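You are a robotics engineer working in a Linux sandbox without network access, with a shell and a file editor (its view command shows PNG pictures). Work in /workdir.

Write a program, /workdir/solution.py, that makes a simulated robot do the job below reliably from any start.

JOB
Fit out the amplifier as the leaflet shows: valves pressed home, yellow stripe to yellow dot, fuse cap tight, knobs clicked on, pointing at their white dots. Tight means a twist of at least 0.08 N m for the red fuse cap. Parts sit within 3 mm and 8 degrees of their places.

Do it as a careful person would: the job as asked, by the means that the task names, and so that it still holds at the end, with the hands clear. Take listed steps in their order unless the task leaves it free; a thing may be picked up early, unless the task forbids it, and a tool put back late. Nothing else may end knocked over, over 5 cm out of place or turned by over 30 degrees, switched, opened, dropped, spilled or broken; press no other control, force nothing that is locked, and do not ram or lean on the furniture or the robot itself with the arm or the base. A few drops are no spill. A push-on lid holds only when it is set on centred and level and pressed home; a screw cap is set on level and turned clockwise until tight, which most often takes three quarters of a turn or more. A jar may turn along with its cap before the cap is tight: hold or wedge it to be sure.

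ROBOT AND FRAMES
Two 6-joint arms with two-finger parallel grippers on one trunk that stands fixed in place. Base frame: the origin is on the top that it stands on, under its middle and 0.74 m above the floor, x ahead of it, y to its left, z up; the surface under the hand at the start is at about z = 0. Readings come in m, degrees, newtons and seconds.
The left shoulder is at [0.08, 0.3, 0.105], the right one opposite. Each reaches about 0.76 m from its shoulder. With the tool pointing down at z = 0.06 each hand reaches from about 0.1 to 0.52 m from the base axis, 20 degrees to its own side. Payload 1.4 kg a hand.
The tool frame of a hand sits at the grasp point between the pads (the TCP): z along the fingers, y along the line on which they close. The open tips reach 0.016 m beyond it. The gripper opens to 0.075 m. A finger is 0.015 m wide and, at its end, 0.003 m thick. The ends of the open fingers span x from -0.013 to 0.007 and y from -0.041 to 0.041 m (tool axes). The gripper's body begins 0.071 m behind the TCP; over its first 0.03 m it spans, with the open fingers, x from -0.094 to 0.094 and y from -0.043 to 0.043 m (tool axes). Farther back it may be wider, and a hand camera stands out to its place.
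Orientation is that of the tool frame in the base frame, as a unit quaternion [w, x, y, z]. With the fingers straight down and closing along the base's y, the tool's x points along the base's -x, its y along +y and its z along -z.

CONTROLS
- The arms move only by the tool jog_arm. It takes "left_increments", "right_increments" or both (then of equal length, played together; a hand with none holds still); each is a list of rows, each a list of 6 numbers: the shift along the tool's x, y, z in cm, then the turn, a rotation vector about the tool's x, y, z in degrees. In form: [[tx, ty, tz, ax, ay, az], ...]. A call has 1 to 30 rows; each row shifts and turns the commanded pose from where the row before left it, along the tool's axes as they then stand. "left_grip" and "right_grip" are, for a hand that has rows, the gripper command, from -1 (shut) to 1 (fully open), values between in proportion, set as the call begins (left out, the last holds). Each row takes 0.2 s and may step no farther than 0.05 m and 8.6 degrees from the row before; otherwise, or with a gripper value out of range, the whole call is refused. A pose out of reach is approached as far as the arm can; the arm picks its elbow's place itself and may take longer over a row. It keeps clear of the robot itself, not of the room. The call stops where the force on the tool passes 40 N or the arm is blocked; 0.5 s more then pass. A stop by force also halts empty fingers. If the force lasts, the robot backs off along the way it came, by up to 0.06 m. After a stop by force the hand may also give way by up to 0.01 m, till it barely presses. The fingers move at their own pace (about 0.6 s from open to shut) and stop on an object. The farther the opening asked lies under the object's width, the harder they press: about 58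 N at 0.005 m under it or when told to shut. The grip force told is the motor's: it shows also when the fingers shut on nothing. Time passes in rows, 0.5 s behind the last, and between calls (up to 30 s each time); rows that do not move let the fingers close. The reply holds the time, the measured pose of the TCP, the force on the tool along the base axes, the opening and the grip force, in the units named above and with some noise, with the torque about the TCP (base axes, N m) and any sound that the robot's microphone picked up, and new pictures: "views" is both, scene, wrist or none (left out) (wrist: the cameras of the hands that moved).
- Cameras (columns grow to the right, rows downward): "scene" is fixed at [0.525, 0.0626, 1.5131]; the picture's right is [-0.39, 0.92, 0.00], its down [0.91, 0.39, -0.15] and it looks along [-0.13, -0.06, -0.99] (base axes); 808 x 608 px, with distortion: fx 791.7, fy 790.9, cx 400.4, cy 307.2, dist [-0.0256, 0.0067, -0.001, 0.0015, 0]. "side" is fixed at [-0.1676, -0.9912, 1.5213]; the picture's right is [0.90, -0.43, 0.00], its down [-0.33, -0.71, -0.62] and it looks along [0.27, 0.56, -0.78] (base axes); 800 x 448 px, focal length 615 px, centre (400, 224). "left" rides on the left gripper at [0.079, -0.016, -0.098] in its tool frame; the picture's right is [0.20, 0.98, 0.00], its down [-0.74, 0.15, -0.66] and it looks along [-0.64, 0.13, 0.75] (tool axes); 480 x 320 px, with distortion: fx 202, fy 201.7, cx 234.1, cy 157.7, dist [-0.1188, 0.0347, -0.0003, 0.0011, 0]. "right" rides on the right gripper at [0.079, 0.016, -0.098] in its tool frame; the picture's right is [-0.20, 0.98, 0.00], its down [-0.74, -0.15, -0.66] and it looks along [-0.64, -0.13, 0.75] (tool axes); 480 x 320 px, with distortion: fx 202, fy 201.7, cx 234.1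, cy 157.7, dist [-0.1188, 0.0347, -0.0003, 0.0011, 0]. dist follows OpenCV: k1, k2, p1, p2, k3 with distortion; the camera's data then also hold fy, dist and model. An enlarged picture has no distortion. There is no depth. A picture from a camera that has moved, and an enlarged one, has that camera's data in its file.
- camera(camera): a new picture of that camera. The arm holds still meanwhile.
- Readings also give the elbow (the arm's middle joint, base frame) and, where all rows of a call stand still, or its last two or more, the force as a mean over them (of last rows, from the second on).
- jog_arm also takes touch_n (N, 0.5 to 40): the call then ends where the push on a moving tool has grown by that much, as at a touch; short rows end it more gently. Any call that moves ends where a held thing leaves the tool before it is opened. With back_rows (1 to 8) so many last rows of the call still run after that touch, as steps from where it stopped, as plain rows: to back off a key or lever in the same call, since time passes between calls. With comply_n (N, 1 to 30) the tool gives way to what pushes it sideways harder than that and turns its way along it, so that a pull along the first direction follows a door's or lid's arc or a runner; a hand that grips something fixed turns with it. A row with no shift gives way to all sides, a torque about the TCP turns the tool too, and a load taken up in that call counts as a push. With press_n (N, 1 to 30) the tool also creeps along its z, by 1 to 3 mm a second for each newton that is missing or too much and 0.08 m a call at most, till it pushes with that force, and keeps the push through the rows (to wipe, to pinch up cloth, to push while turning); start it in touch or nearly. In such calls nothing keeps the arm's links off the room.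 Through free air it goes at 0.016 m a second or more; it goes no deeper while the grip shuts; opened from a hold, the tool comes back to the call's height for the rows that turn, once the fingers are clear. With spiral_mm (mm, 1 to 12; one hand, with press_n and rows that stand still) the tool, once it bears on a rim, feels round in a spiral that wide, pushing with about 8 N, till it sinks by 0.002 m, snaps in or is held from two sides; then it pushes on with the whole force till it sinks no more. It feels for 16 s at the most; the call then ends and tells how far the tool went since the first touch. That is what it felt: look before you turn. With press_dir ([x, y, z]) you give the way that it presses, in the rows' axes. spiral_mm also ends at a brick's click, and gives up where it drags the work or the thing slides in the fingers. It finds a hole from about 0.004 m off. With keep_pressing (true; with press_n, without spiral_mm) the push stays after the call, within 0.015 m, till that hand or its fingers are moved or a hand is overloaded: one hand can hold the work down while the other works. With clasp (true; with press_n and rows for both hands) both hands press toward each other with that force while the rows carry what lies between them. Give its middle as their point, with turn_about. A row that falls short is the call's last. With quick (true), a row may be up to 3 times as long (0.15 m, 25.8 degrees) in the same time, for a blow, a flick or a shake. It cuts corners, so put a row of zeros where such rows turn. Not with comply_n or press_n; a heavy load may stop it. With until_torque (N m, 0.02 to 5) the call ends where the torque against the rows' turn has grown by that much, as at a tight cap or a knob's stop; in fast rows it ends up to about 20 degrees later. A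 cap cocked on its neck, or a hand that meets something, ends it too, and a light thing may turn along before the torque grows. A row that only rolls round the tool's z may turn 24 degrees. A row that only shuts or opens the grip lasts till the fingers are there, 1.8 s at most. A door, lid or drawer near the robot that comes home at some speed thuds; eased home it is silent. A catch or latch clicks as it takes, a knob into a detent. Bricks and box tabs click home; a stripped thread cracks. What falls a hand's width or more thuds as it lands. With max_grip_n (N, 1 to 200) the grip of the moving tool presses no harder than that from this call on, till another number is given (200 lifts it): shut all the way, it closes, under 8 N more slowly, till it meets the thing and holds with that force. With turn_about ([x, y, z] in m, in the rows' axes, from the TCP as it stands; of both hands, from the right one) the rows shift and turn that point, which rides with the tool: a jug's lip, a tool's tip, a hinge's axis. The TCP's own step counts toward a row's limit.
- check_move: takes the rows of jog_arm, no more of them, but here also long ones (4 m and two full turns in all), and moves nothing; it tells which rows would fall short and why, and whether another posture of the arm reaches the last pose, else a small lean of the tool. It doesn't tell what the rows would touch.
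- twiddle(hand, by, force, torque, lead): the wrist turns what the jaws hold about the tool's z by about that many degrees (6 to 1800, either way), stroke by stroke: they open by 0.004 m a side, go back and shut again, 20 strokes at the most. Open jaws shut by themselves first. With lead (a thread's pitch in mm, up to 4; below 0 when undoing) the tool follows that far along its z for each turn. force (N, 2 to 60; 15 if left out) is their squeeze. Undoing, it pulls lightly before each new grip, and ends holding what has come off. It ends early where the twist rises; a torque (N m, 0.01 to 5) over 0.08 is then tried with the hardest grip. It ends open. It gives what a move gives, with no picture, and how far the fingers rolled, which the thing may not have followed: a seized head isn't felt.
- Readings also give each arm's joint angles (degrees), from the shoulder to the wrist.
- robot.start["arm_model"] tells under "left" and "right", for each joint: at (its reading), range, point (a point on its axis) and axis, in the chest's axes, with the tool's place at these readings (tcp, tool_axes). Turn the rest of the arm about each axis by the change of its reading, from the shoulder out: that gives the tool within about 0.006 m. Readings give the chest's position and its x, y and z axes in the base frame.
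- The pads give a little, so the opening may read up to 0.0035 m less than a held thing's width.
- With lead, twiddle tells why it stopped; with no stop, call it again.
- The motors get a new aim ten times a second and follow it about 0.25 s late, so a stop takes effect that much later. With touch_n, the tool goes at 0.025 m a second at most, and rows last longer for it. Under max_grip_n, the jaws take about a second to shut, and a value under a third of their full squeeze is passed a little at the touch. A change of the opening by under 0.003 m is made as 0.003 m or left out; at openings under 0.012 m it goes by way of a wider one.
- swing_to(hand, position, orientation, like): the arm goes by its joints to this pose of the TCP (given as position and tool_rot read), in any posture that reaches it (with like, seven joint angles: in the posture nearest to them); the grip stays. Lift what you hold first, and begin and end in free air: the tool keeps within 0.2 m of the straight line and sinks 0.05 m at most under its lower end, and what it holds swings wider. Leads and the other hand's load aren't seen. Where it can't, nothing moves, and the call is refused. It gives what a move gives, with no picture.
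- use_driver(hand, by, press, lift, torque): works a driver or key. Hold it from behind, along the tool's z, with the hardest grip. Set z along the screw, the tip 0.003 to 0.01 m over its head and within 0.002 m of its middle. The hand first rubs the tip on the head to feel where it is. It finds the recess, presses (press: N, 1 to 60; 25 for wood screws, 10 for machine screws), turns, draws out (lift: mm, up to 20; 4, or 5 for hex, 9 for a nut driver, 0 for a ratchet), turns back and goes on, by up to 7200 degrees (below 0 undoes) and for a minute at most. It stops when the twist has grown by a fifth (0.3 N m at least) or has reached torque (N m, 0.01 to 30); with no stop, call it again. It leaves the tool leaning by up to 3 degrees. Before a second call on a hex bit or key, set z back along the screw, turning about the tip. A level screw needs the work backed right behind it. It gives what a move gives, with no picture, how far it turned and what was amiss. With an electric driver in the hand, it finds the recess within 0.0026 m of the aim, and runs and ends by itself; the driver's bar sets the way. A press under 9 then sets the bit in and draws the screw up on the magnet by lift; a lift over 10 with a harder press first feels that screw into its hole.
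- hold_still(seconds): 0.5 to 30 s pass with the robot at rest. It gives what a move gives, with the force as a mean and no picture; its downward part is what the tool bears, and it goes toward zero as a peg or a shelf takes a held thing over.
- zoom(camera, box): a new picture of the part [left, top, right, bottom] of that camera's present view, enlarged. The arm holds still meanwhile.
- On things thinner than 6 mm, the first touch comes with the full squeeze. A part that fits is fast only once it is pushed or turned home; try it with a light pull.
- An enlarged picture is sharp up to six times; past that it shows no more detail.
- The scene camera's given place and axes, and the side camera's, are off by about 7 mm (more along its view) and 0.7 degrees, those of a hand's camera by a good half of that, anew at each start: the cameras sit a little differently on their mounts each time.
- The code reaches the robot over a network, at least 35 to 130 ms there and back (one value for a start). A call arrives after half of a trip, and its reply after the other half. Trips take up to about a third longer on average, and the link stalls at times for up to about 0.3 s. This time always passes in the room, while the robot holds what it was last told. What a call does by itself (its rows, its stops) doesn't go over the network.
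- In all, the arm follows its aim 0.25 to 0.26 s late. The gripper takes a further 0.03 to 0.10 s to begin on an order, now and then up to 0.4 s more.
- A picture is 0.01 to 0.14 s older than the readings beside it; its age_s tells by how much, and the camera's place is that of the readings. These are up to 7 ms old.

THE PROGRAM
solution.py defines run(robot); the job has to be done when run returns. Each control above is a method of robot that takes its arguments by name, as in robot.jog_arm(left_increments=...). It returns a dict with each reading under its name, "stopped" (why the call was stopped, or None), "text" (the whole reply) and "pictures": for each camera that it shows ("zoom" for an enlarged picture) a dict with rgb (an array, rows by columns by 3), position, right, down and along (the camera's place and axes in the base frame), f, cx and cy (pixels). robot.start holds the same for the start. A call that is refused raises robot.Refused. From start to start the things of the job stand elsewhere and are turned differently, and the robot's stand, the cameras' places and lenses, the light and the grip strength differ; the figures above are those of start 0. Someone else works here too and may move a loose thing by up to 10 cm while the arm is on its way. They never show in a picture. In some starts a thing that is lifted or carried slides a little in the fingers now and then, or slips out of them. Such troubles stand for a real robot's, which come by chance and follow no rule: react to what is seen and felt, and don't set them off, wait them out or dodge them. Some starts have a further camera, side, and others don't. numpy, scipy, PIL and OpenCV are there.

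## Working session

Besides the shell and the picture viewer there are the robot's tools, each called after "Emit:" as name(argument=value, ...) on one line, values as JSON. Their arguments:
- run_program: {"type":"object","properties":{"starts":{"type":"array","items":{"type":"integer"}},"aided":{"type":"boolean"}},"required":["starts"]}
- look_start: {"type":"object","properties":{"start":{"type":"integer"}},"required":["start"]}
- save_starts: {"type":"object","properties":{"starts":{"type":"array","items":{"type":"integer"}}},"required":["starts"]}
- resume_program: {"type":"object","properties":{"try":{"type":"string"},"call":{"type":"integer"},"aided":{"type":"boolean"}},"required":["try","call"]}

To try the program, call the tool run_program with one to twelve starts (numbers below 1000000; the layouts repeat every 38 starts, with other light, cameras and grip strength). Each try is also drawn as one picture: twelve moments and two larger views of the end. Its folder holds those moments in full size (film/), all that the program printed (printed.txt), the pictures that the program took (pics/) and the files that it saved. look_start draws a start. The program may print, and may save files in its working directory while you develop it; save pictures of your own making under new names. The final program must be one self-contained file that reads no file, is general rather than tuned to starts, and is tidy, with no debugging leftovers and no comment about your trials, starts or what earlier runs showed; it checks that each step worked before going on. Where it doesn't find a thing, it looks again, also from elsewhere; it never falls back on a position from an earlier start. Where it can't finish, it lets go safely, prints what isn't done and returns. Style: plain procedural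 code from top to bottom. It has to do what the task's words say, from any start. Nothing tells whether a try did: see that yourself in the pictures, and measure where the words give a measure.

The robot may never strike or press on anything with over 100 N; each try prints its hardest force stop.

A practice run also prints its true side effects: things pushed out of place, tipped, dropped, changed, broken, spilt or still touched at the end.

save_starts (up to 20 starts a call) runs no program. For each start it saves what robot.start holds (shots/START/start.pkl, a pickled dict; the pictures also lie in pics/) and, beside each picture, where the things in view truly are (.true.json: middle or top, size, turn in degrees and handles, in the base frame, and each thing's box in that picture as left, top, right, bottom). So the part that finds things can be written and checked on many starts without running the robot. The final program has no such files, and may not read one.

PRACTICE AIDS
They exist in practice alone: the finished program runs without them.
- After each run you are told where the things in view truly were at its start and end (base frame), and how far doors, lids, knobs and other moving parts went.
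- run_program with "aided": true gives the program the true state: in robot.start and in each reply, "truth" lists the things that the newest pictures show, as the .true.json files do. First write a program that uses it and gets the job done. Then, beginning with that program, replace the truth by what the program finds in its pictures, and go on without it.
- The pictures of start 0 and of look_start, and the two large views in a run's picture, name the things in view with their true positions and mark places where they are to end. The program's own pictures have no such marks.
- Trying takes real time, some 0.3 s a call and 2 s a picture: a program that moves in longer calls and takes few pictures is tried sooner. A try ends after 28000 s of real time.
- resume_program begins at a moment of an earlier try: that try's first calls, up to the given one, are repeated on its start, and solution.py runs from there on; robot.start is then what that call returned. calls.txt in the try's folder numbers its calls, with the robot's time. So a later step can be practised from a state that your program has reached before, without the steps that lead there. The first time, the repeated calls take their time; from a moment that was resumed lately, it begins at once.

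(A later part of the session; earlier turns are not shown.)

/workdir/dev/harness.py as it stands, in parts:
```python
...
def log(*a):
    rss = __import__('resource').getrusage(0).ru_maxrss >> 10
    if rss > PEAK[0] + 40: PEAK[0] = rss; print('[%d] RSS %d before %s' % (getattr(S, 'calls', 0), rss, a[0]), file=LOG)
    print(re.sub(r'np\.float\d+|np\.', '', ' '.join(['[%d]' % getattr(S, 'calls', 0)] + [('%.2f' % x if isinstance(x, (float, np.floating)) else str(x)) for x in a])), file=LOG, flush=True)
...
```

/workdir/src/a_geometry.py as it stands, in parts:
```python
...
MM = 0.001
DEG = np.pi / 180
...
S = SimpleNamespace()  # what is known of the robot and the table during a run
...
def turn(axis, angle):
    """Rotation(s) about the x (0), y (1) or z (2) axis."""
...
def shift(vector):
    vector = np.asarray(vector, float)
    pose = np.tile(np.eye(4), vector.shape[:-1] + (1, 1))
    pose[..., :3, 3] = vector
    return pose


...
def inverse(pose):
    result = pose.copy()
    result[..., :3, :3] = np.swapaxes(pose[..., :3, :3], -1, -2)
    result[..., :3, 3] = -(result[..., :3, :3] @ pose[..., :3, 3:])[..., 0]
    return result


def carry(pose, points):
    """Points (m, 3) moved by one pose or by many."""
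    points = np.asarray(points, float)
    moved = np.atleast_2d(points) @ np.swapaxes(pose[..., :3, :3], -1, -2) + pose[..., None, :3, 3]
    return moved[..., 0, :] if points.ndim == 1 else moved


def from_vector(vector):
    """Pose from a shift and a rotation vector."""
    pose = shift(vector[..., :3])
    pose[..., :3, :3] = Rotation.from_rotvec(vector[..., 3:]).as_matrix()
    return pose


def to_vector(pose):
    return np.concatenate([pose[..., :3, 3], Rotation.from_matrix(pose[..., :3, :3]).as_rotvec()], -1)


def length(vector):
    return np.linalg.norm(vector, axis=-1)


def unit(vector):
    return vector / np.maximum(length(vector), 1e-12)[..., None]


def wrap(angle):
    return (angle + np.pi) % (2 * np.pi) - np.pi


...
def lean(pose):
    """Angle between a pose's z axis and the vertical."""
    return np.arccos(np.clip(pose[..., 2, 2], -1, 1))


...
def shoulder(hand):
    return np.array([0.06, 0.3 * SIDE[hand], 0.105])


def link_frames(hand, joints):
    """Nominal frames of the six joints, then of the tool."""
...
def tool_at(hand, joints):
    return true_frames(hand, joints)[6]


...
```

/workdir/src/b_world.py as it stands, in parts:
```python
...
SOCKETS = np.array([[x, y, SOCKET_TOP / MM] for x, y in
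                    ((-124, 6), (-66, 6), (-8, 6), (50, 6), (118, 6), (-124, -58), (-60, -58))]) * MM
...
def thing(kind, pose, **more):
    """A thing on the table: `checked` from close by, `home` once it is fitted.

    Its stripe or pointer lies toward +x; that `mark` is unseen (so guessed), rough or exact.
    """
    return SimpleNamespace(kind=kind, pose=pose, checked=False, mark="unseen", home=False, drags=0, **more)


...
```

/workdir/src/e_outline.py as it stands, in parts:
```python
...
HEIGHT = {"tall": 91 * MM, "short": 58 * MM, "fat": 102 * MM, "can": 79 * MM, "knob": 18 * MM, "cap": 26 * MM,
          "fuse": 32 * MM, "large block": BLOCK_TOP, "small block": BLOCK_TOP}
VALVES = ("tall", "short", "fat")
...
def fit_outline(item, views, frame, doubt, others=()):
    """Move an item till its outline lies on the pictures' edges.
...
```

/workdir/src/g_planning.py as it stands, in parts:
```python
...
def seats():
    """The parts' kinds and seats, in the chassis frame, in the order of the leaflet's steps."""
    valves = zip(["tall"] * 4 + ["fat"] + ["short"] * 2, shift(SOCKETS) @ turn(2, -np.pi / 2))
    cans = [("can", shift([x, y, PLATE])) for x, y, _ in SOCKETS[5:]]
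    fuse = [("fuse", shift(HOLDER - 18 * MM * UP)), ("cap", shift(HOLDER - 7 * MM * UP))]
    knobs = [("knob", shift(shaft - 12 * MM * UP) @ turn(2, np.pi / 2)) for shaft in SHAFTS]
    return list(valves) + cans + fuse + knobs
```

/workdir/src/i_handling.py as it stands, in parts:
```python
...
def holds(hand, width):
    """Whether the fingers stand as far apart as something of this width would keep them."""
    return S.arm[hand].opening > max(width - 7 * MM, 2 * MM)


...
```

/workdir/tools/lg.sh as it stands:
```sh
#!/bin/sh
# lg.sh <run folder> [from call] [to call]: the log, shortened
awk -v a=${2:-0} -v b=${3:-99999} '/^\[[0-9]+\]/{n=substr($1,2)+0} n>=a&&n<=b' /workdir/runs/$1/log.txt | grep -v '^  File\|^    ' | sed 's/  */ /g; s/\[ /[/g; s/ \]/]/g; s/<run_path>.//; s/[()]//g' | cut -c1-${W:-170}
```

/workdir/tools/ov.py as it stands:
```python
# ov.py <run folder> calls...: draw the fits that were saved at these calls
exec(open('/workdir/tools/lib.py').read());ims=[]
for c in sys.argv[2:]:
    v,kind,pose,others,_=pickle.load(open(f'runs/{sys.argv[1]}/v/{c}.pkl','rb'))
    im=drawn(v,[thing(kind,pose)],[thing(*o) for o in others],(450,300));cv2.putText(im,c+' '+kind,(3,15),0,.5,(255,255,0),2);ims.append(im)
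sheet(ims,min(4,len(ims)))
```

```bash
cd /workdir; cat > /tmp/h.py <<'EOF'
import glob,re,numpy as np
rows=[]
for f in sorted(glob.glob('runs/04[23]_start*/log.txt')):
    kind=None;first=True
    for l in open(f):
        if '=== leg' in l: kind=l.split()[3];first=True;tilt=re.search(r'tilt (\d+)',l)[1];ln=re.search(r'lean (\d+)',l)[1]
        if re.match(r'\[\d+\] hold \d',l) and 'err' in l:
            v=[np.array(x.split(),float) for x in re.findall(r'\[([^\]]*)\]',l)[1:]]
            w=l.split();rows.append((f[5:16],w[0],kind,first,ln,tilt,float(w[2]),float(w[3]),'SLID' in l,*v,re.search(r'w (\S+)',l)[1],re.search(r'lean (\S+)',l)[1]));first=False
np.set_printoptions(precision=1,suppress=True)
print(len(rows))
for r in rows:
    if abs(r[11][2])>5 or (abs(r[9][0])>4.2) or r[8] or np.linalg.norm(r[11])>6.5: print(*r)
for k in set(r[2] for r in rows):
    R=[r for r in rows if r[2]==k and abs(r[11][2])<5 and not r[8]]
    print(k,len(R),'x',np.percentile([r[9][0] for r in R],[1,10,50,90,99]),'piv',np.percentile([r[10][1] for r in R],[1,10,50,90,99]),'errz',np.percentile([r[11][2] for r in R],[1,10,50,90,99]),'ratio',np.round(np.percentile([r[7]/max(r[6],.01) for r in R],[50,90,99]),2).tolist())
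EOF
python3 /tmp/h.py
```

```text
898
042_start48 [562] fat False 97 56 0.45 0.52 False [ 1.9 -0.8 -0.5] [ 0.1  0.8 -0.2] [ 0.4 -3.5  6.4] 42.6 1/3
042_start50 [730] fuse False 0 45 0.27 0.47 True [18.4 -0.5  6.2] [ 0.1 27.3 -0. ] [4.4 0.7 4.4] 5.4 27/1
042_start50 [733] fuse False 0 45 0.68 0.7 False [ 1.2 -0.9  0.5] [1.2 1.1 0.3] [-3.7  7.5  2. ] 5.4 1/28
042_start50 [772] fuse False 0 45 0.67 0.67 False [ 2.2 -0.5  1.2] [0.7 1.6 0.2] [ -4.9 -10.7  -1.7] 5.1 0/49
042_start51 [359] tall False 92 56 0.66 0.63 False [5.3 3.  3.7] [-1.3  6.  -0.9] [-0.9 -0.6  2.4] 27.0 3/4
042_start51 [771] short False 97 90 0.72 0.77 False [ 0.1 -0.6  0.2] [0.2 0.9 0.4] [-1.8  0.3 -6.3] 31.1 97/97
042_start51 [875] can False 0 20 0.59 0.7 False [ 3.8  1.7 -1.3] [-0.7  1.6  0.2] [-6.3  4.2  2.7] 38.1 0/2
042_start52 [403] fat False 98 67 0.54 0.59 False [4.5 0.9 4.1] [-0.5  5.3 -1.6] [-2.9 -2.7  7.4] 40.3 4/7
042_start52 [462] fat False 98 67 0.47 0.58 False [-0.5 -1.4 -0.2] [ 0.5 -0.4  0.2] [-2.9  2.  10.3] 39.3 6/6
042_start52 [465] fat False 98 67 0.49 0.57 False [-3.8 -0.3  1.9] [ 0.1 -0.3 -0.6] [-3.2  3.9  6.5] 39.3 1/0
042_start52 [530] fat True 0 32 0.4 0.46 False [-0.6 -2.4  0.3] [ 2.2 -0.2 -1.4] [-4.1 -1.5 14.1] 39.5 2/4
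042_start52 [532] fat False 0 32 0.41 0.56 False [ 0.6 -1.8 -0.4] [ 1.1  0.  -0.6] [-2.2 -3.5 12.5] 39.5 1/1
042_start52 [579] fat False 0 32 0.6 0.58 False [ 7.3  1.5 -4. ] [-0.6  4.7  0.1] [0.3 0.9 1.2] 39.1 5/3
042_start52 [582] fat False 0 32 0.56 0.65 False [ 7.5  1.4 -4.1] [-0.4  4.8 -0.1] [-3.4  1.2  2.1] 39.1 0/3
042_start53 [822] can False 0 45 0.59 0.67 False [-4.9  0.2  4.3] [ 0.2 -3.3 -0.3] [ 0.4  0.9 -0.8] 36.9 2/7
042_start54 [768] fuse True 0 20 0.35 0.58 True [27.  -0.7 -5.2] [ 0.1 39.8 -0.1] [-8.8 10.8 11. ] 5.3 40/0
042_start54 [770] fuse False 0 20 0.51 0.52 False [-0.1 -0.   0.1] [-0.2 -0.2  0.1] [  0.1 -14.   -0.8] 5.3 0/40
042_start56 [407] fat True 83 56 0.59 0.58 False [ 6.1 -0.3 -1.1] [-0.4  1.5 -0.9] [-0.1 -4.8  1.4] 42.5 80/83
042_start60 [352] tall True 92 67 0.75 0.77 False [ 0.5 -1.   0.1] [ 0.3  0.1 -0.3] [-1.4  2.8 15.5] 28.2 93/87
042_start67 [461] fat False 98 56 0.54 0.59 False [ 0.7 -0.1  2.7] [0.3 2.3 0.6] [-1.3 -1.3  5.9] 42.2 1/1
042_start67 [682] can True 0 45 0.47 0.79 True [-7.9  0.   7.1] [-0.3 -2.6 -0.3] [-2.5  0.9  1.9] 37.6 2/3
042_start67 [778] can False 0 32 0.46 0.77 True [-2.8 -0.8  8.4] [ 0.3 -7.  -0.1] [-2.4 -0.   0.3] 36.9 8/8
042_start69 [552] fat False 83 67 0.49 0.49 False [4.7 1.9 5.5] [-0.8  6.5 -1.2] [ 2.6 -1.8  2.3] 42.8 7/1
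042_start69 [598] fat False 83 67 0.52 0.55 False [4.8 1.7 3.1] [-0.7  4.2 -1.5] [ 2.3 -3.2  2.8] 42.8 1/9
042_start69 [664] fat False 97 56 0.46 0.58 False [ 2.2 -0.6  3.4] [-0.2  3.8 -0.3] [ 0.  -3.7  8.9] 40.9 2/4
042_start69 [681] fat False 97 56 0.42 0.56 False [1.6 1.  4.7] [-0.7  4.3 -1. ] [0.  0.5 7.8] 40.9 1/8
043_start50 [740] cap True 0 32 0.44 0.78 True [-1.2  0.7 -4.5] [-0.3  0.7  0.1] [-0.6  2.   1.6] 24.1 1/0
043_start54 [452] fat False 98 67 0.6 0.58 False [ 1.  -1.5 -0.1] [0.5 0.4 0.5] [-1.5  3.7  5.4] 41.1 0/1
043_start62 [138] tall True 0 10 0.6 0.61 False [1.1 0.5 0.2] [ 0.3 -1.1  0.1] [-4.2  2.4  5.9] 27.3 1/1
043_start62 [140] tall False 0 10 0.65 0.62 False [0.9 0.7 0.2] [-0.6 -2.  -0.1] [-0.1  3.7  6. ] 27.3 1/1
043_start66 [339] tall True 0 10 0.52 0.63 False [-5.4  0.6  0.8] [-0.2 -2.8 -0. ] [ 2.8 -1.4 11.4] 27.0 2/1
043_start66 [342] tall False 0 10 0.53 0.67 False [-7.5  0.5  1. ] [ 0.1 -4.8 -0. ] [ 3.8 -1.5 10.5] 27.0 3/2
043_start66 [352] tall False 0 10 0.63 0.65 False [-5.1  2.4 -0.8] [-1.6 -7.  -0.2] [ 5.8 -0.3  1.4] 27.0 5/6
043_start66 [388] tall False 0 10 0.59 0.58 False [-3.1  2.2  0. ] [-1.5 -1.2  0. ] [1.7 9.9 0.8] 27.0 6/12
043_start66 [426] tall False 0 10 0.6 0.61 False [-3.2  2.1 -0.1] [-0.9 -2.8 -0.2] [7.4 2.4 1.1] 27.0 2/6
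043_start66 [465] tall False 0 10 0.56 0.6 False [-3.2  2.2 -0.1] [-1.1 -2.7 -0.1] [ 7.  -4.2  4.6] 27.0 17/9
043_start66 [1102] can False 0 20 0.71 0.71 False [ 6.4 -0.   2.2] [-0.   2.6 -0. ] [-0.4  1.   1.8] 36.6 3/3
043_start67 [439] fat True 97 56 0.59 0.59 False [ 1.8  0.3 -1.2] [0.1 0.3 0.4] [-7.2 -4.2  1.2] 42.6 97/98
043_start67 [441] fat False 97 56 0.56 0.58 False [ 3.5 -0.3  1.8] [0.4 3.4 0.7] [-1.3  0.3  5.7] 42.6 3/1
043_start73 [785] can True 0 20 0.48 0.61 False [ 4.6  1.7 -1.5] [-0.7  2.3  0.2] [ 1.4 -1.1 22.3] 38.0 3/2
043_start73 [788] can False 0 20 0.37 0.48 False [ 1.2  1.3 -0.3] [-0.8  3.1  0.3] [-0.1 -2.6 18.6] 37.6 4/5
can 86 x [-3.8 -1.6 -0.2  2.4  4.4] piv [-3.4 -1.7  0.   1.3  3.5] errz [-2.2 -1.4 -0.3  0.7  2.9] ratio [1.06, 1.24, 1.44]
fuse 40 x [-1.6 -0.6  0.2  1.2  2.2] piv [-0.7 -0.3  0.2  1.1  1.7] errz [-2.9 -2.2 -0.1  0.7  2.7] ratio [1.12, 1.61, 1.82]
fat 100 x [-3.  -1.4  0.   1.9  7.3] piv [-2.2 -1.7 -0.9  1.4  5. ] errz [-1.1 -0.6  0.2  2.5  4.4] ratio [1.02, 1.1, 1.18]
knob 112 x [-3.9 -1.3 -0.1  1.2  3. ] piv [-3.4 -0.9 -0.2  0.7  1.6] errz [-2.6 -1.2 -0.1  0.9  1.8] ratio [1.03, 1.18, 1.51]
cap 33 x [-1.6 -1.2  0.3  1.2  2.8] piv [-2.9 -0.8  0.2  1.3  1.3] errz [-2.2 -0.9 -0.1  0.9  1.5] ratio [1.03, 1.08, 1.22]
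tall 357 x [-3.2 -1.6 -0.2  1.3  2.6] piv [-3.2 -2.1 -0.7  1.   2.9] errz [-2.  -0.7  0.3  1.5  4.1] ratio [1.01, 1.07, 1.15]
short 146 x [-3.2 -1.7 -0.5  1.3  2.5] piv [-2.  -0.8  0.2  1.   3.3] errz [-2.1 -1.1  0.   1.8  3. ] ratio [1.02, 1.12, 1.24]
```

```bash
cd /workdir; W=170 tools/lg.sh 043_start73 770 830 | head -24; echo; W=170 tools/lg.sh 043_start62 136 165 | head -14; echo; tools/brief.sh 043_start53 | cut -c1-260 | grep -n -i "setback\|knob\|DRAG\|END" ; tools/brief.sh 043_start62 | grep knob | cut -c1-200; cat tools/lib.py | head -40
```

```text
[770] resync right [0.2 -0.4 1.5 -0.4 -0. -0.] [0.2 -0.2 -0.1 -0. -0.1 0.1]
[772] reach can right 0.55 [0.2 3.9 0.] | err [1.2 4.4 -0.5] lean 0/0
[785] hold 0.48 0.61 apart 16.3 moved [4.6 1.7 -1.5] [-0.7 2.3 0.2] w 38.0 | err [1.4 -1.1 22.3] lean 3/2
[785] put can [246.9 -228.9 52.] lean 0 tilt 22
[787] resync right [-1.5 0.5 1.5 1.9 1.1 -1.2] [-0.1 0.5 1.5 2.3 -0.1 -0.7]
[788] hold 0.37 0.48 apart 16.2 moved [1.2 1.3 -0.3] [-0.8 3.1 0.3] w 37.6 | err [-0.1 -2.6 18.6] lean 4/5
[803] tap 35 [0. 0.] [-1.7 -0. 28.2] [0.7, -0.7, -0.1]
[810] tap 14 [0. 0.] [1.2 0.6 13.1] [-0.8, 0.0, 4.1]
[811] tap 14 [-0.7 -0.7] [1.6 0.4 13.1] [-0.7, -1.2, 4.4]
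[812] tap 14 [-1.3 -0.7] [2.1 -0.2 13.] [-0.1, 0.4, 4.5]
[813] tap 14 [-1.3 -0.7] [0.1 -1.2 13.] [0.1, 0.5, 4.0]
[814] tap 14 [-2. 0.7] [-0.2 -0.2 12.8] [-0.2, -0.3, 4.1]
[815] tap 14 [-2. 1.3] [-0.3 -0.1 12.7] [0.4, -0.5, 2.9]
[816] tap 14 [-2. 2.] [-0.6 1. 12.9] [-0.2, -0.2, 3.4]
[817] tap 14 [-2.7 -1.3] [0.3 -0.7 12.6] [0.3, 1.1, 2.8]
[818] tap 14 [-3.3 -0.7] [-0.8 -0.4 12.9] [1.2, -0.3, 3.1]
[819] tap 14 [-3.3 0.] [-1.2 0.5 13.1] [1.3, 0.1, 2.7]
[820] tap 14 [0. 3.3] [-0.4 1.2 12.9] [0.5, -1.2, 4.3]
[821] tap 14 [-2.7 -2.7] [0.1 -0.6 12.9] [0.5, 0.7, 3.6]
[822] tap 14 [-2.7 -2.7] [-1.8 -1. 13.5] [0.4, 0.6, 3.1]
[823] tap 14 [1.3 3.3] [-1.9 0.6 13.2] [0.5, 0.0, 3.6]
[824] tap 14 [1.3 3.3] [-1.3 0.9 12.9] [0.4, -0.6, 3.9]
[825] tap 14 [1.3 -3.3] [-0. -0.3 12.7] [-0.2, -0.1, 2.8]
[826] tap 14 [1.3 3.3] [0.2 0.9 12.7] [0.2, -0.7, 3.7]

[138] hold 0.60 0.61 apart 13.5 moved [1.1 0.5 0.2] [0.3 -1.1 0.1] w 27.3 | err [-4.2 2.4 5.9] lean 1/1 spin 1
[138] spin exact 1.0, 0.25, -4
[138] put tall [452. 203.5 66.] lean 0 tilt 11
[140] hold 0.65 0.62 apart 13.4 moved [0.9 0.7 0.2] [-0.6 -2. -0.1] w 27.3 | err [-0.1 3.7 6.] lean 1/1 spin 1
[140] spin exact 1.0, 0.23, -3
[148] felt [0.8 1.2 5.] [-1.2, -0.1, 7.1]
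[148] change [-0.3 -1.1 -5.5] -0.94
[150] hold 0.72 0.73 apart 0.3 moved [-0.1 0.3 -0.1] [0.1 1.1 0.] w 27.3 | err [-0.8 2.3 1.3] lean 1/2 spin 1
[150] spin exact 1.0, 0.23, 0
[154] tap 13 [0. 0.] [0.3 -2. 8.3] [-0.1, 0.1, 3.8]
[155] sink 5 9 [-0.8 -1.1 4.5] [0.3, 0.1, 7.9] 
[156] sink 5 3 [0.4 0.5 5.3] [-0.9, 0.5, 3.3] 
[156] key 11 0.35 -0.06
[157] sink 5 3 [0.3 0.3 5.3] [-0.1, -1.0, 3.9] 

27:1527 knob l c1.4 L0e g0/14 t2544 r.68 h.57 >z56 g0 h.61 f-1. T1 s9 OK.54 dz-0.8 sp-6.2 i:kn1.59e
29:1569 knob l c1.4 L0e g0/14 t2606 r.71 h.51 >z56 g1 h.51 f-2.1 T1 s9 OK.56 dz-1.2 sp2.
30:1606 knob l c1.9 L0e g10/14 t2660 r.57 h.49 >z56 g10 h.60 f-1.2 T1 s9 OK.55 dz-0.4 sp0.1
31:   1643 END t 2727.80 cpu 399.53 rss 426 {'jog_arm': 1013, 2045, 'zoom': 595, 624, 'swing_to': 35, 30}
875 knob l c2.1 L0e g0/14 t1479 r.63 h.55 >z56 g0 h.54 f-1.9 T1 s9
   909 SETBACK the knob does not snap home scan:s- >z56 g0 h.59 f-0.5 T1 s9
   936 SETBACK the knob does not snap home scan:s- >z5.4 L18 g0 h.60 i:kn2.49e
958 knob l c6.9 L1e g0/14 t1603 r.60 h.55 >z0 g1 h.57
981 knob l c2.5 L0e g10/14 t1635 r.73 h.67 >z56 g10 h.67 f-2. T1 s9 OK.65 dz-0.9 sp1.9
1016 knob l c1.9 L0e g10/14 t1684 r.63 h.54 >z56 g10 h.63 f-2.4 T1 s9 OK.70 dz-0.9 sp1.9
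1054 knob l c1.5 L0e g0/14 t1741 r.65 h.50 >z56 g1 h.59 f-1.4 T1 s9 OK.67 dz-0.8 sp-5.1 i:kn1.66e
# offline access to the program's modules
import glob,pickle,sys,os,time
for f in sorted(glob.glob('/workdir/src/[a-z]_*.py')): exec(compile(open(f).read(),f,'exec'))
np.set_printoptions(precision=2,suppress=True,linewidth=170)
def fake(start): set_up(SimpleNamespace(start=start))
def drawn(view,items,others=(),size=None,crop=None):
    im=view.rgb.astype(np.uint8);K=2;im=cv2.resize(im,None,fx=K,fy=K,interpolation=cv2.INTER_CUBIC)
    for it in items:
        P=edge_profiles(view,it,2*MM,others)[0]
        for u in (project(view,P) if len(P) else []): cv2.circle(im,tuple(np.rint((u+.5)*K-.5).astype(int)),1,(0,255,0),-1)
    if crop is not None:
        u=project(view,middle(items[0]));w=int(crop*view.f/length(middle(items[0])-view.pose[:3,3])*K);im=cv2.getRectSubPix(im,(w,w),tuple(map(float,u*K)))
    return im if size is None else cv2.resize(im,size,interpolation=cv2.INTER_AREA)
def sheet(ims,cols,name='view/a.png'):
    ims=list(ims)+[ims[0]*0]*(-len(ims)%cols);cv2.imwrite('/workdir/'+name,np.vstack([np.hstack(ims[k:k+cols]) for k in range(0,len(ims),cols)])[...,::-1])
def log(*a): print(*a)
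def versus(it,view=None): return ''
def checkpoint(n): pass
def keep_views(*a): pass
```

```bash
cd /workdir; for d in runs/043_start*; do awk -v d=$(basename $d) '/=== leg/{k=$4; if(k=="knob") printf "\n%s %s tilt %s:", d, $1, $(NF-6)} k=="knob" && /(reach|hold [0-9]|seated)/{printf " %s %s", $2, $NF} ' $d/log.txt; done | grep -v "^$" | awk '{m=0; for(i=5;i<=NF;i++) if ($i+0>=3||$i+0<=-3) m=1; if(m) print}'; echo; W=170 tools/lg.sh 043_start62 876 910 | head -40
```

```text
043_start53 [1527] tilt 0: reach 5 hold 6 hold 5 seated 1
043_start62 [875] tilt 0: reach 1 hold 1 hold 1 hold 1 hold 17/15
043_start62 [958] tilt 0: reach -3 hold -3 hold -2
043_start62 [1054] tilt 0: reach 0 hold 1 hold 6 seated 1

[878] reach knob left 0.63 [-0.4 -1. -0.] | err [-0.4 -0.4 -0.] lean 0/0 spin 1
[888] hold 0.55 0.58 apart 5.4 moved [-0.1 1.4 -0.] [-0.4 -0.3 0.] w 22.6 | err [-0.3 -0.3 -0.3] lean 1/1 spin 1
[888] put knob [272.9 219.1 56.] lean 0 tilt 0
[890] hold 0.54 0.58 apart 5.4 moved [-0. 1.4 -0.] [-0.4 -0.1 0.] w 22.6 | err [-0.3 0.3 -2.1] lean 0/1 spin 1
[895] felt [1.4 -0.4 -1.9] [1.2, 1.2, 4.7]
[895] change [-0.7 -0.3 1.4] -0.80
[899] tap 12 [0. 0.] [0.7 0.3 8.] [-0.4, -0.3, 0.7]
[900] sink -3 0 [-0. -0.5 3.5] [-1.3, -0.4, 4.9] 
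[901] sink 0 9 [0.3 0.4 2.7] [-3.3, -1.2, 10.5] 
[903] relaxed 20 False [-0.5 0.6 3.] [0.4 0.9 0.4]
[905] relaxed 25 False [-0.4 0.4 2.7] [0.6 0.6 0.5]
[907] relaxed 30 False [-0.2 0.3 2.8] [0.4 0.9 0.6]
[909] relaxed 35 False [-0.5 -0.1 2.8] [0.6 0.5 0.5]
[909] SETBACK the knob does not snap home
```

```bash
cd /workdir; W=170 tools/lg.sh 043_start62 910 1016 | grep -v resync | head -48; grep -h -A8 "=== leg knob" runs/04[23]_start*/log.txt >/dev/null; for d in runs/043_start*; do awk '/=== leg/{k=$4} k=="knob" && /sink 0 9/{gsub(/[\[\]]/," "); printf "%s/", $7} k=="knob" && /relaxed/{gsub(/[\[\]]/," "); printf "%s%s:%s ", $3, substr($4,1,1), $7}' $d/log.txt; echo; done | grep .
```

```text
[916] scan scene missing []
[916] put knob [272.9 219.1 56.] lean 0 tilt 0
[918] hold 0.59 0.57 apart 1.9 moved [0.6 0.1 0.] [0.1 0. 0.] w 22.6 | err [-1.7 0.3 -0.3] lean 0/2 spin 1
[921] felt [0.7 -0.2 -0.5] [1.3, -0.3, 8.4]
[921] change [-0. -0. 0.] -0.80
[926] tap 12 [0. 0.] [-0.1 -0.1 4.9] [0.3, -0.3, -0.1]
[927] sink -3 0 [0.2 -0.6 2.6] [-1.6, 0.4, 5.7] 
[928] sink 0 9 [1. 0.6 2.1] [-3.2, -0.8, 9.0] 
[930] relaxed 20 False [0. 0.9 2.2] [1. 0.4 0.5]
[932] relaxed 25 False [0.2 1. 1.4] [1.2 0.5 0.7]
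[934] relaxed 30 False [0.7 0.4 1.6] [1. 0.1 0.6]
[936] relaxed 35 False [0.5 0.5 1.1] [1.4 0.3 0.3]
[936] SETBACK the knob does not snap home
[943] scan scene missing []
[943] put knob [480. 40. 5.4] lean 18 tilt 0
[946] hold 0.60 0.61 apart 2.6 moved [0.2 0.1 -0.] [0.1 0.4 0.] w 22.6 | err [-0.4 0.3 1.4] lean 17/15
[950] sink 0 2.50 [-2.1 1.4 -0.7] [-0.2, -0.4, 3.2] 
[958] inspect knob 2 [0.49] 0.49 exact 1.42, 0.6, -8 | err [0.4 0.7 2.1] lean 1/0 spin -3
[958] === leg knob left cost 6.9 at [47.6 4.9 1.1] lean 1 exact tilt 0 h 14 open 38 t 1603
[962] reach knob left 0.60 [0.4 0.1 -0.] | err [0.8 0.8 2.1] lean 1/0 spin -3
[969] hold 0.55 0.56 apart 1.5 moved [-0.9 1. 0.] [-0.1 -0.9 0.] w 22.6 | err [0.1 2. 2.8] lean 1/1 spin -3
[969] put knob [340. 0. 0.] lean 0 tilt 1
[971] hold 0.57 0.57 apart 1.7 moved [-0.7 0.9 -0.] [-0.3 -0.1 0.] w 22.6 | err [-0.2 1.5 1.6] lean 1/1 spin -2
[978] sink 0 2.50 [-0.5 0.4 1.7] [0.1, -0.1, 2.2] 
[981] === leg knob left cost 2.5 at [33.9 0. 0.9] lean 0 exact tilt 10 h 14 open 38 t 1635
[984] reach knob left 0.73 [-0.4 2. 0.] | err [0.3 1.1 0.] lean 0/0 spin -2
[993] hold 0.67 0.66 apart 2.4 moved [1.4 1.5 0.3] [-0.4 -0.2 0.] w 22.6 | err [-0.9 0.1 -0.1] lean 1/0 spin -2
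[993] put knob [272.9 219.1 56.] lean 0 tilt 10
[996] hold 0.67 0.66 apart 1.6 moved [1.4 1.5 0.2] [-0.4 0.2 0.] w 22.6 | err [-0.5 0.5 -1.4] lean 0/0 spin -1
[999] felt [-1.3 0.8 -2.] [0.8, 1.4, 3.3]
[999] change [0.2 -0.5 1.5] -0.89
[1003] tap 12 [0. 0.] [0.1 0.7 10.2] [-0.7, -0.5, 4.1]
[1004] sink 8 8 [-1.3 -0. 2.8] [1.5, -3.4, 1.2] 
[1005] sink -3 0 [-0.5 -1.8 0.7] [0.2, -0.2, 2.3] 
[1006] sink 0 9 [-0.9 -0.1 -0.3] [-0.5, -1.1, 8.7] 
[1008] relaxed 20 False [-0.8 -1.8 1.1] [-0.1 -0.4 -0.4]
[1010] relaxed 25 False [-0.9 -1.4 0.9] [-0.1 -0.2 -0.2]
[1012] relaxed 30 True [-1. -2.1 -0.2] [-0.5 -0. -0.3]
[1016] seated 0.65 [-0. 0.1 -0.9 0. -0. 1.9] 1.6, 0.67, 2 | err [-1.2 0.7 -0.9] lean 0/0 spin 1
[1016] === leg knob left cost 1.9 at [30.9 -7.7 0.9] lean 0 exact tilt 10 h 14 open 38 t 1684
-1.8/20F:2. 25T:0.7 -1.3/20T:-0.1 -0.7/20T:0.5 
-0.9/20T:-0.7 -0.6/20F:1.3 25T:-0.6 -0.6/20F:0.9 25T:-0.4 
-0.4/20T:-0.2 -0.5/20T:-0.2 -0.5/20T:-0.4 
2.7/20F:3. 25F:2.7 30F:2.8 35F:2.8 2.1/20F:2.2 25F:1.4 30F:1.6 35F:1.1 -0.3/20F:1.1 25F:0.9 30T:-0.2 -0.1/20F:1. 25T:-0.4 -0.1/20T:-0.6 
-0.7/20T:-0.4 -0.2/20T:-0.7 -0.5/20T:-0.8 
-0.2/20T:-0.6 -0.5/20T:-0.6 -0.4/20T:-0.4 
-0.6/20T:-0.9 -0.8/20T:-0.4 -1.7/20T:-0.2 
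-0.9/20T:-0.4 -0.7/20T:-0.6 -0.2/20T:-0.5 
-0.1/20T:-0.9 -0.3/20T:-0.6 -0.2/20T:-0.6 
```

```bash
cd /workdir; cat > /tmp/h2.py <<'EOF'
import pickle,glob,re,sys
exec(open('/workdir/tools/lib.py').read())
last=None
for f in sorted(glob.glob(f'runs/{sys.argv[1]}/v/*.pkl'),key=lambda f:int(re.findall(r'\d+',f)[-1])):
    n=int(re.findall(r'\d+',f)[-1])
    if n<int(sys.argv[3]): continue
    T=pickle.load(open(f,'rb'))[4]
    s=[(t['centre'],t['tilt'],t['yaw']) for t in T or [] if sys.argv[2] in t['name']]
    if s and s!=last: print(n,s);last=s
EOF
python3 /tmp/h2.py 043_start63 "fat v" 455 | head -20; python3 - <<'EOF'
import pickle,glob,re,os
exec(open('/workdir/tools/lib.py').read())
for f in sorted(glob.glob('runs/043_start63/scan_*.pkl'),key=os.path.getmtime)[1::12]:
    v,i,th,T,c=pickle.load(open(f,'rb'));print(f[-9:],[(t['centre'],t['tilt'],t['yaw']) for t in T or [] if 'fat v' in t['name']])
v=pickle.load(open(sorted(glob.glob('runs/043_start64/scan_*.pkl'),key=os.path.getmtime)[0],'rb'))[0];print(len(v),v[0].rgb.shape,v[1].rgb.shape,v[0].rgb.dtype)
EOF
python3 tools/ov.py 043_start63 472 497 505
```

```text
455 [([0.431, 0.37, 0.062], 0, -50.0)]
469 [([0.431, 0.369, 0.081], 1, -50.0)]
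472 [([0.219, 0.163, 0.133], 2, 168.0)]
497 [([0.219, 0.158, 0.111], 3, 168.0)]
1580 [([0.219, 0.163, 0.112], 3, 175.0)]
n_585.pkl [([0.219, 0.158, 0.111], 3, 168.0)]
n_713.pkl [([0.219, 0.158, 0.111], 3, 168.0)]
n_795.pkl [([0.219, 0.158, 0.111], 3, 168.0)]
n_980.pkl [([0.219, 0.158, 0.111], 3, 168.0)]
_1048.pkl [([0.219, 0.158, 0.111], 3, 168.0)]
_1212.pkl [([0.219, 0.158, 0.111], 3, 168.0)]
_1289.pkl [([0.219, 0.158, 0.111], 3, 168.0)]
_1352.pkl [([0.219, 0.158, 0.111], 3, 168.0)]
_1548.pkl [([0.219, 0.163, 0.112], 3, 175.0)]
_1687.pkl [([0.219, 0.163, 0.112], 3, 175.0)]
_1871.pkl [([0.219, 0.163, 0.112], 3, 175.0)]
_1945.pkl [([0.22, 0.164, 0.112], 5, 176.0)]
_2008.pkl [([0.22, 0.164, 0.112], 5, 176.0)]
55 (609, 808, 3) (609, 808, 3) uint8
```

View /workdir/view/a.png

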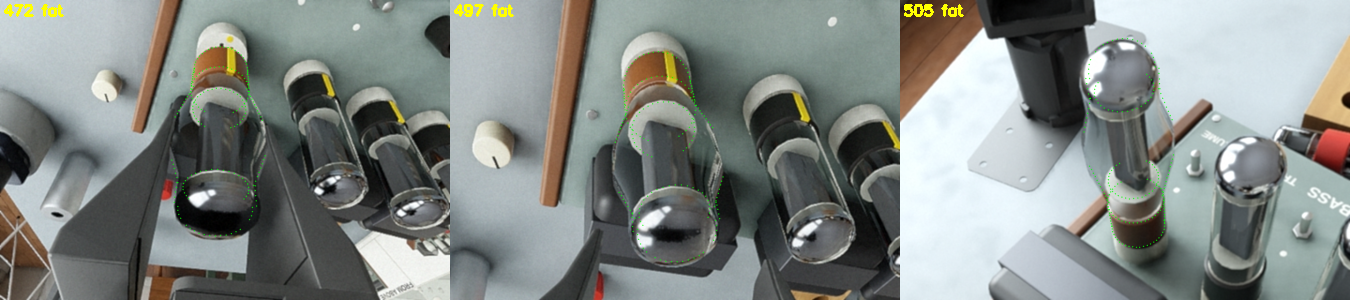

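```bash
cd /workdir; ls runs/043_start64 | grep -v "^ck_\|^scan_\|^insp_"; cat > tools/final.py <<'EOF'
# final.py <glob>: offsets of seated parts from their seats, from the last truth seen in aided runs
import pickle,glob,re,sys
exec(open('/workdir/tools/lib.py').read())
NAME={'tall':'tall v','fat':'fat v','short':'short v','can':'screen','knob':'knob','cap':'fuse cap'}
allo={}
for d in sorted(glob.glob('runs/'+sys.argv[1])):
    fs=sorted(glob.glob(d+'/v/*.pkl'),key=lambda f:int(re.findall(r'\d+',f)[-1]))
    if not fs: continue
    best={};c=None
    for f in fs[-40:]:
        T=pickle.load(open(f,'rb'))[4] or []
        c=next((t for t in T if 'chassis' in t['name']),c)
        if not c: continue
        F=shift([*c['centre'][:2],0])@turn(2,c['yaw']*DEG)
        for k,(kind,seat) in enumerate(seats()):
            p=(F@seat)[:3,3]
            for t in T:
                if kind in NAME and NAME[kind] in t['name'] and length(np.array(t['centre'][:2])-p[:2])<.008: best[k]=(kind,(np.array(t['centre'])-p)[:2]*1000,t['tilt'],wrap((t['yaw']-c['yaw'])*DEG)/DEG)
    if not best: continue
    off=np.mean([b[1] for b in best.values() if b[0] in('knob','cap','short')] or [[0,0]],0)
    for b in best.values(): allo.setdefault(b[0],[]).append((length(b[1]-off),b[2],abs(b[3])))
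for k,v in allo.items():
    v=np.array(v);print(k,len(v),'off',np.percentile(v[:,0],[50,90,97,100]),'tilt',np.bincount(v[:,1].astype(int)),'spin',np.percentile(v[:,2],[50,90,97,100]) if k not in('can','cap') else '')
EOF
python3 tools/final.py "04[23]_start*"
```

```text
calls.txt
film
film.png
log.txt
pics
printed.txt
solution.py
v
tall 85 off [0.94 2.06 2.39 2.39] tilt [30 39 15  1] spin [1. 2. 2. 3.]
fat 21 off [1.28 2.31 2.48 2.65] tilt [ 2 11  6  2] spin [1. 2. 4. 7.]
short 40 off [0.49 1.   1.52 1.64] tilt [29  9  2] spin [1.   3.   7.15 9.  ]
can 40 off [0.94 1.5  1.62 1.63] tilt [40] spin 
cap 17 off [0.32 0.44 0.5  0.53] tilt [17] spin 
knob 51 off [0.4  0.83 1.   1.18] tilt [51] spin [1.  2.  5.5 7. ]
```

```bash
cd /workdir; cat > /tmp/h3.py <<'EOF'
import pickle,glob,re,sys
exec(open('/workdir/tools/lib.py').read())
NAME={'tall':'tall v','fat':'fat v','short':'short v'}
R=[]
for d in sorted(glob.glob('runs/04[23]_start*')):
    c=None;hold=None
    for l in open(d+'/log.txt'):
        m=re.match(r'\[(\d+)\] (hold|seated) \d',l)
        if not m: continue
        v,kind,pose,_,T=pickle.load(open(f'{d}/v/{m[1]}.pkl','rb'))
        c=next((t for t in T if 'chassis' in t['name']),c)
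        if m[2]=='hold': hold=l;continue
        if kind not in('tall','fat') or not c: continue
        F=shift([*c['centre'][:2],0])@turn(2,c['yaw']*DEG)
        P=carry(F,SOCKETS);t=min([t for t in T if NAME[kind] in t['name']],key=lambda t:length(np.array(t['centre'][:2])-pose[:2,3]))
        o=(np.array(t['centre'])-P[length(P[:,:2]-t['centre'][:2]).argmin()])[:2]*1000
        tl=link_frames(v.camera,v.joints)[6];y=unit(tl[:2,1]);x=np.array([-y[1],y[0]]);x*=np.sign(x@tl[:2,0])
        rad=unit(tl[:2,3]-shoulder(v.camera)[:2])
        mv=[np.array(s.split(),float) for s in re.findall(r'\[([^\]]*)\]',hold)[1:]]
        R.append((o@x,o@y,o@rad,o@[-rad[1],rad[0]],t['tilt'],180-lean(tl)/DEG,mv[1][1],mv[1][0],mv[0][0],mv[0][1],v.camera=='left',kind=='fat'))
R=np.array(R,float);print(len(R),'mean',R.mean(0),'sd',R.std(0));print(np.corrcoef(R.T)[:4])
for r in R[R[:,4]>=2]: print(r)
EOF
python3 /tmp/h3.py
```

```text
106 mean [-1.14  0.32  1.13 -0.4   1.11 21.29 -1.33 -0.24 -0.69  0.19  0.83  0.2 ] sd [1.05 1.03 0.89 1.15 0.73 8.04 0.81 0.52 1.05 0.79 0.38 0.4 ]
[[ 1.    0.1  -0.48  0.25 -0.58 -0.08  0.37 -0.1   0.2  -0.02  0.07 -0.35]
 [ 0.1   1.    0.2   0.35 -0.06 -0.29  0.32 -0.14  0.27 -0.08  0.06  0.03]
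 [-0.48  0.2   1.   -0.26  0.6  -0.01 -0.24  0.11 -0.19  0.05 -0.09  0.24]
 [ 0.25  0.35 -0.26  1.   -0.25 -0.19  0.22  0.04  0.19 -0.15 -0.14  0.04]]
[-2.19 -0.36  1.58 -1.56  2.   40.69 -2.1  -0.4  -1.9   1.    1.    0.  ]
[-2.69  0.15  2.   -1.8   2.   25.52 -1.7  -1.1  -0.8   1.8   1.    1.  ]
[-2.22 -0.55  2.29  0.08  2.   13.75 -2.    0.3   0.9  -0.2   0.    0.  ]
[-1.93 -1.2   2.21  0.53  2.   21.65 -1.7   1.7  -1.1  -1.9   0.    0.  ]
[-2.97  0.04  2.13  2.07  3.   21.44 -2.6   0.4  -1.5  -0.1   0.    1.  ]
[-1.89  0.05  1.47 -1.19  2.   28.68 -1.3   0.7  -0.4  -0.5   0.    1.  ]
[-1.98 -1.03  1.32 -1.81  2.   42.35 -2.5  -0.1  -2.    0.8   1.    0.  ]
[-2.62 -1.77  1.57 -2.74  2.   28.95 -1.8   0.3  -1.3   0.3   1.    0.  ]
[-1.17 -0.09  0.71 -0.93  2.   23.7  -0.9  -0.7  -2.   -0.3   1.    0.  ]
[-1.84  1.28  2.13 -0.7   2.   12.67 -1.5  -0.2   0.1  -0.6   1.    1.  ]
[-1.58  0.86  1.69  0.6   2.   16.74 -1.4  -0.6  -1.4   1.1   1.    0.  ]
[-0.92  1.54  1.72  0.5   2.   25.18 -1.9  -0.8  -1.9   1.4   1.    0.  ]
[-2.91  0.67  2.86 -0.84  2.   18.91 -1.5  -0.7  -0.8  -0.4   1.    0.  ]
[-2.19 -0.39  1.58 -1.56  2.   40.55 -2.1  -0.3  -1.9   0.8   1.    0.  ]
[-1.96 -2.32  1.83 -2.42  2.   25.47 -3.4  -0.3  -3.1   1.    1.    0.  ]
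[-2.68  0.24  2.01 -1.79  2.   25.25 -1.7  -0.3  -1.3   0.9   1.    1.  ]
[-1.21 -1.59  0.38 -1.96  2.   38.66 -2.5  -0.4  -1.2   0.7   1.    0.  ]
[-3.15  0.22  1.52 -2.77  2.   34.47 -1.8   0.   -1.6   0.    1.    0.  ]
[-0.47  3.05  2.64 -1.59  2.   10.02 -1.7  -0.8  -1.3   1.5   1.    0.  ]
[-2.66  1.28  2.59 -1.4   2.    9.08 -1.3  -1.5  -1.4   1.7   1.    0.  ]
[-2.46  1.37  2.54 -1.21  3.   17.68 -1.9  -0.5  -1.9   1.    1.    1.  ]
[-2.69  0.02  1.53 -2.2   3.   19.28 -1.9  -0.8  -1.7   0.3   1.    1.  ]
[-2.03  0.41  1.62 -1.29  2.   25.54 -1.9   0.3  -1.1  -0.    1.    0.  ]
[-1.91 -0.13  1.49 -1.21  2.   17.21 -1.5  -0.6  -0.8   0.8   1.    0.  ]
[-2.55  1.18  2.03 -1.94  2.   14.79 -1.8  -0.1  -1.7   0.6   1.    0.  ]
[-1.66 -0.82  1.71  0.71  2.   17.81 -1.   -0.5  -0.4  -0.4   1.    0.  ]
[-1.21  2.49  2.56  1.04  2.   25.41 -0.7  -0.9  -1.4   1.5   1.    0.  ]
[-1.23 -1.01  1.53  0.43  2.   23.76 -2.3  -0.4  -0.5   1.5   0.    0.  ]
[-2.35  1.77  1.09  2.73  2.   24.68 -1.9  -0.9  -1.8   1.3   0.    1.  ]
```

```bash
cd /workdir; cat > tools/holdset.py <<'EOF'
# builds data/holds.pkl: (run, call, kind, file, frame, gripped, upward, true centre, true tilt, first)
import pickle,glob,re,sys
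exec(open('/workdir/tools/lib.py').read())
NAME={'tall':'tall v','fat':'fat v','short':'short v','can':'screen','knob':'knob','cap':'fuse cap','fuse':'cartr'}
out=[]
for d in sorted(glob.glob('runs/04[23]_start*')):
    cks=glob.glob(d+'/ck_*.pkl')
    if len(cks)<3: continue
    ck=pickle.load(open(max(cks,key=os.path.getmtime),'rb'));S.arm=ck['arm'];c=ck['true_chassis']
    F=ck['chassis'].pose@inverse(shift([*c['centre'][:2],0])@turn(2,c['yaw']*DEG))
    for l in open(d+'/log.txt'):
        if '=== leg' in l: first=True;fresh=True
        if '  change' in l: fresh=True
        m=re.match(r'\[(\d+)\] hold \d',l)
        if not m: continue
        f=f'{d}/v/{m[1]}.pkl';v,kind,pose,others,T=pickle.load(open(f,'rb'))
        frame=tool_at(v.camera,v.joints);mv=[np.array(s.split(),float) for s in re.findall(r'\[([^\]]*)\]',l)[1:3]]
        hold=inverse(frame)@pose;g=from_vector(np.r_[0,0,0,-mv[1]*DEG])@hold;g[:3,3]=hold[:3,3]-mv[0]*MM
        if fresh: up=np.arctan2(*frame[2,[0,2]])
        mine=carry(pose,[0,0,(HEIGHT[kind]-.013*(kind in VALVES))/2]);T=[t for t in T if NAME[kind] in t['name']]
        if T:
            t=min(T,key=lambda t:length(carry(F,np.array(t['centre']))-mine))
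            out.append(SimpleNamespace(run=d[5:],call=int(m[1]),kind=kind,file=f,frame=frame,gripped=g,upward=up,centre=carry(F,np.array(t['centre'])),tilt=t['tilt'],first=first,width=float(re.search(r' w (\S+)',l)[1])))
        first=fresh=False
pickle.dump(out,open('data/holds.pkl','wb'));print(len(out))
EOF
cat > tools/t_slide.py <<'EOF'
import pickle,sys
exec(open('/workdir/tools/lib.py').read())
H=pickle.load(open('data/holds.pkl','rb'));S.random=np.random.default_rng(0);part=int(sys.argv[1]);out=[]
rng=np.random.default_rng(1);cnt={}
for h in H:
    cnt[h.kind]=cnt.get(h.kind,0)+1
    h.use=cnt[h.kind]%{'tall':4,'short':2}.get(h.kind,1)==0
    h.err0=carry(h.frame@h.gripped,[0,0,(HEIGHT[h.kind]-.013*(h.kind in VALVES))/2])-h.centre
for h in [h for h in H if h.use or abs(h.err0[2])>.005][part::2]:
    v,kind,pose,others,T=pickle.load(open(h.file,'rb'));others=[thing(k,p) for k,p in others]
    level=h.frame@turn(1,h.upward);down=-level[:3,2]*np.sign(level[2,2] or 1) if False else -level[:3,2]
    h.res={}
    for d in (0,rng.uniform(6,12),rng.uniform(12,22)) if kind in('tall','short','fat','can') else (0,rng.uniform(3,6)):
        prior=shift(-down*d*MM)@h.frame@h.gripped
        def fit(drop,doubts):
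            p,s=fit_outline(thing(kind,shift(down*drop*MM)@prior),[v],level,np.repeat([MM,DEG],3)*doubts,others)
            return np.r_[s,to_vector(inverse(level)@p@inverse(prior)@level)*np.repeat([1000,1/DEG],3),(carry(p,[0,0,(HEIGHT[kind]-.013*(kind in VALVES))/2])-h.centre)*1000,lean(p)/DEG,(p-prior)[:3,3]@level[:3,:3]*1000]
        h.res[d]=np.array([fit(0,(1.5,.7,.05,1,2,1)),fit(0,(1,.7,.05,1,1,1)),fit(0,(4,.7,4,1,9,1))]+[fit(drop,(1,.7,2.5,1,1.5,1)) for drop in ((7,14,21) if kind in('tall','short','fat','can') else (4,))])
    out.append(h)
pickle.dump(out,open(f'data/slide{part}.pkl','wb'))
EOF
export OMP_NUM_THREADS=1 OPENBLAS_NUM_THREADS=1; python3 tools/holdset.py; (time python3 tools/t_slide.py 0) 2>&1 | tail -4 & python3 tools/t_slide.py 1; wait
```

```text
898

real	2m9.005s
user	2m6.876s
sys	0m0.906s
```

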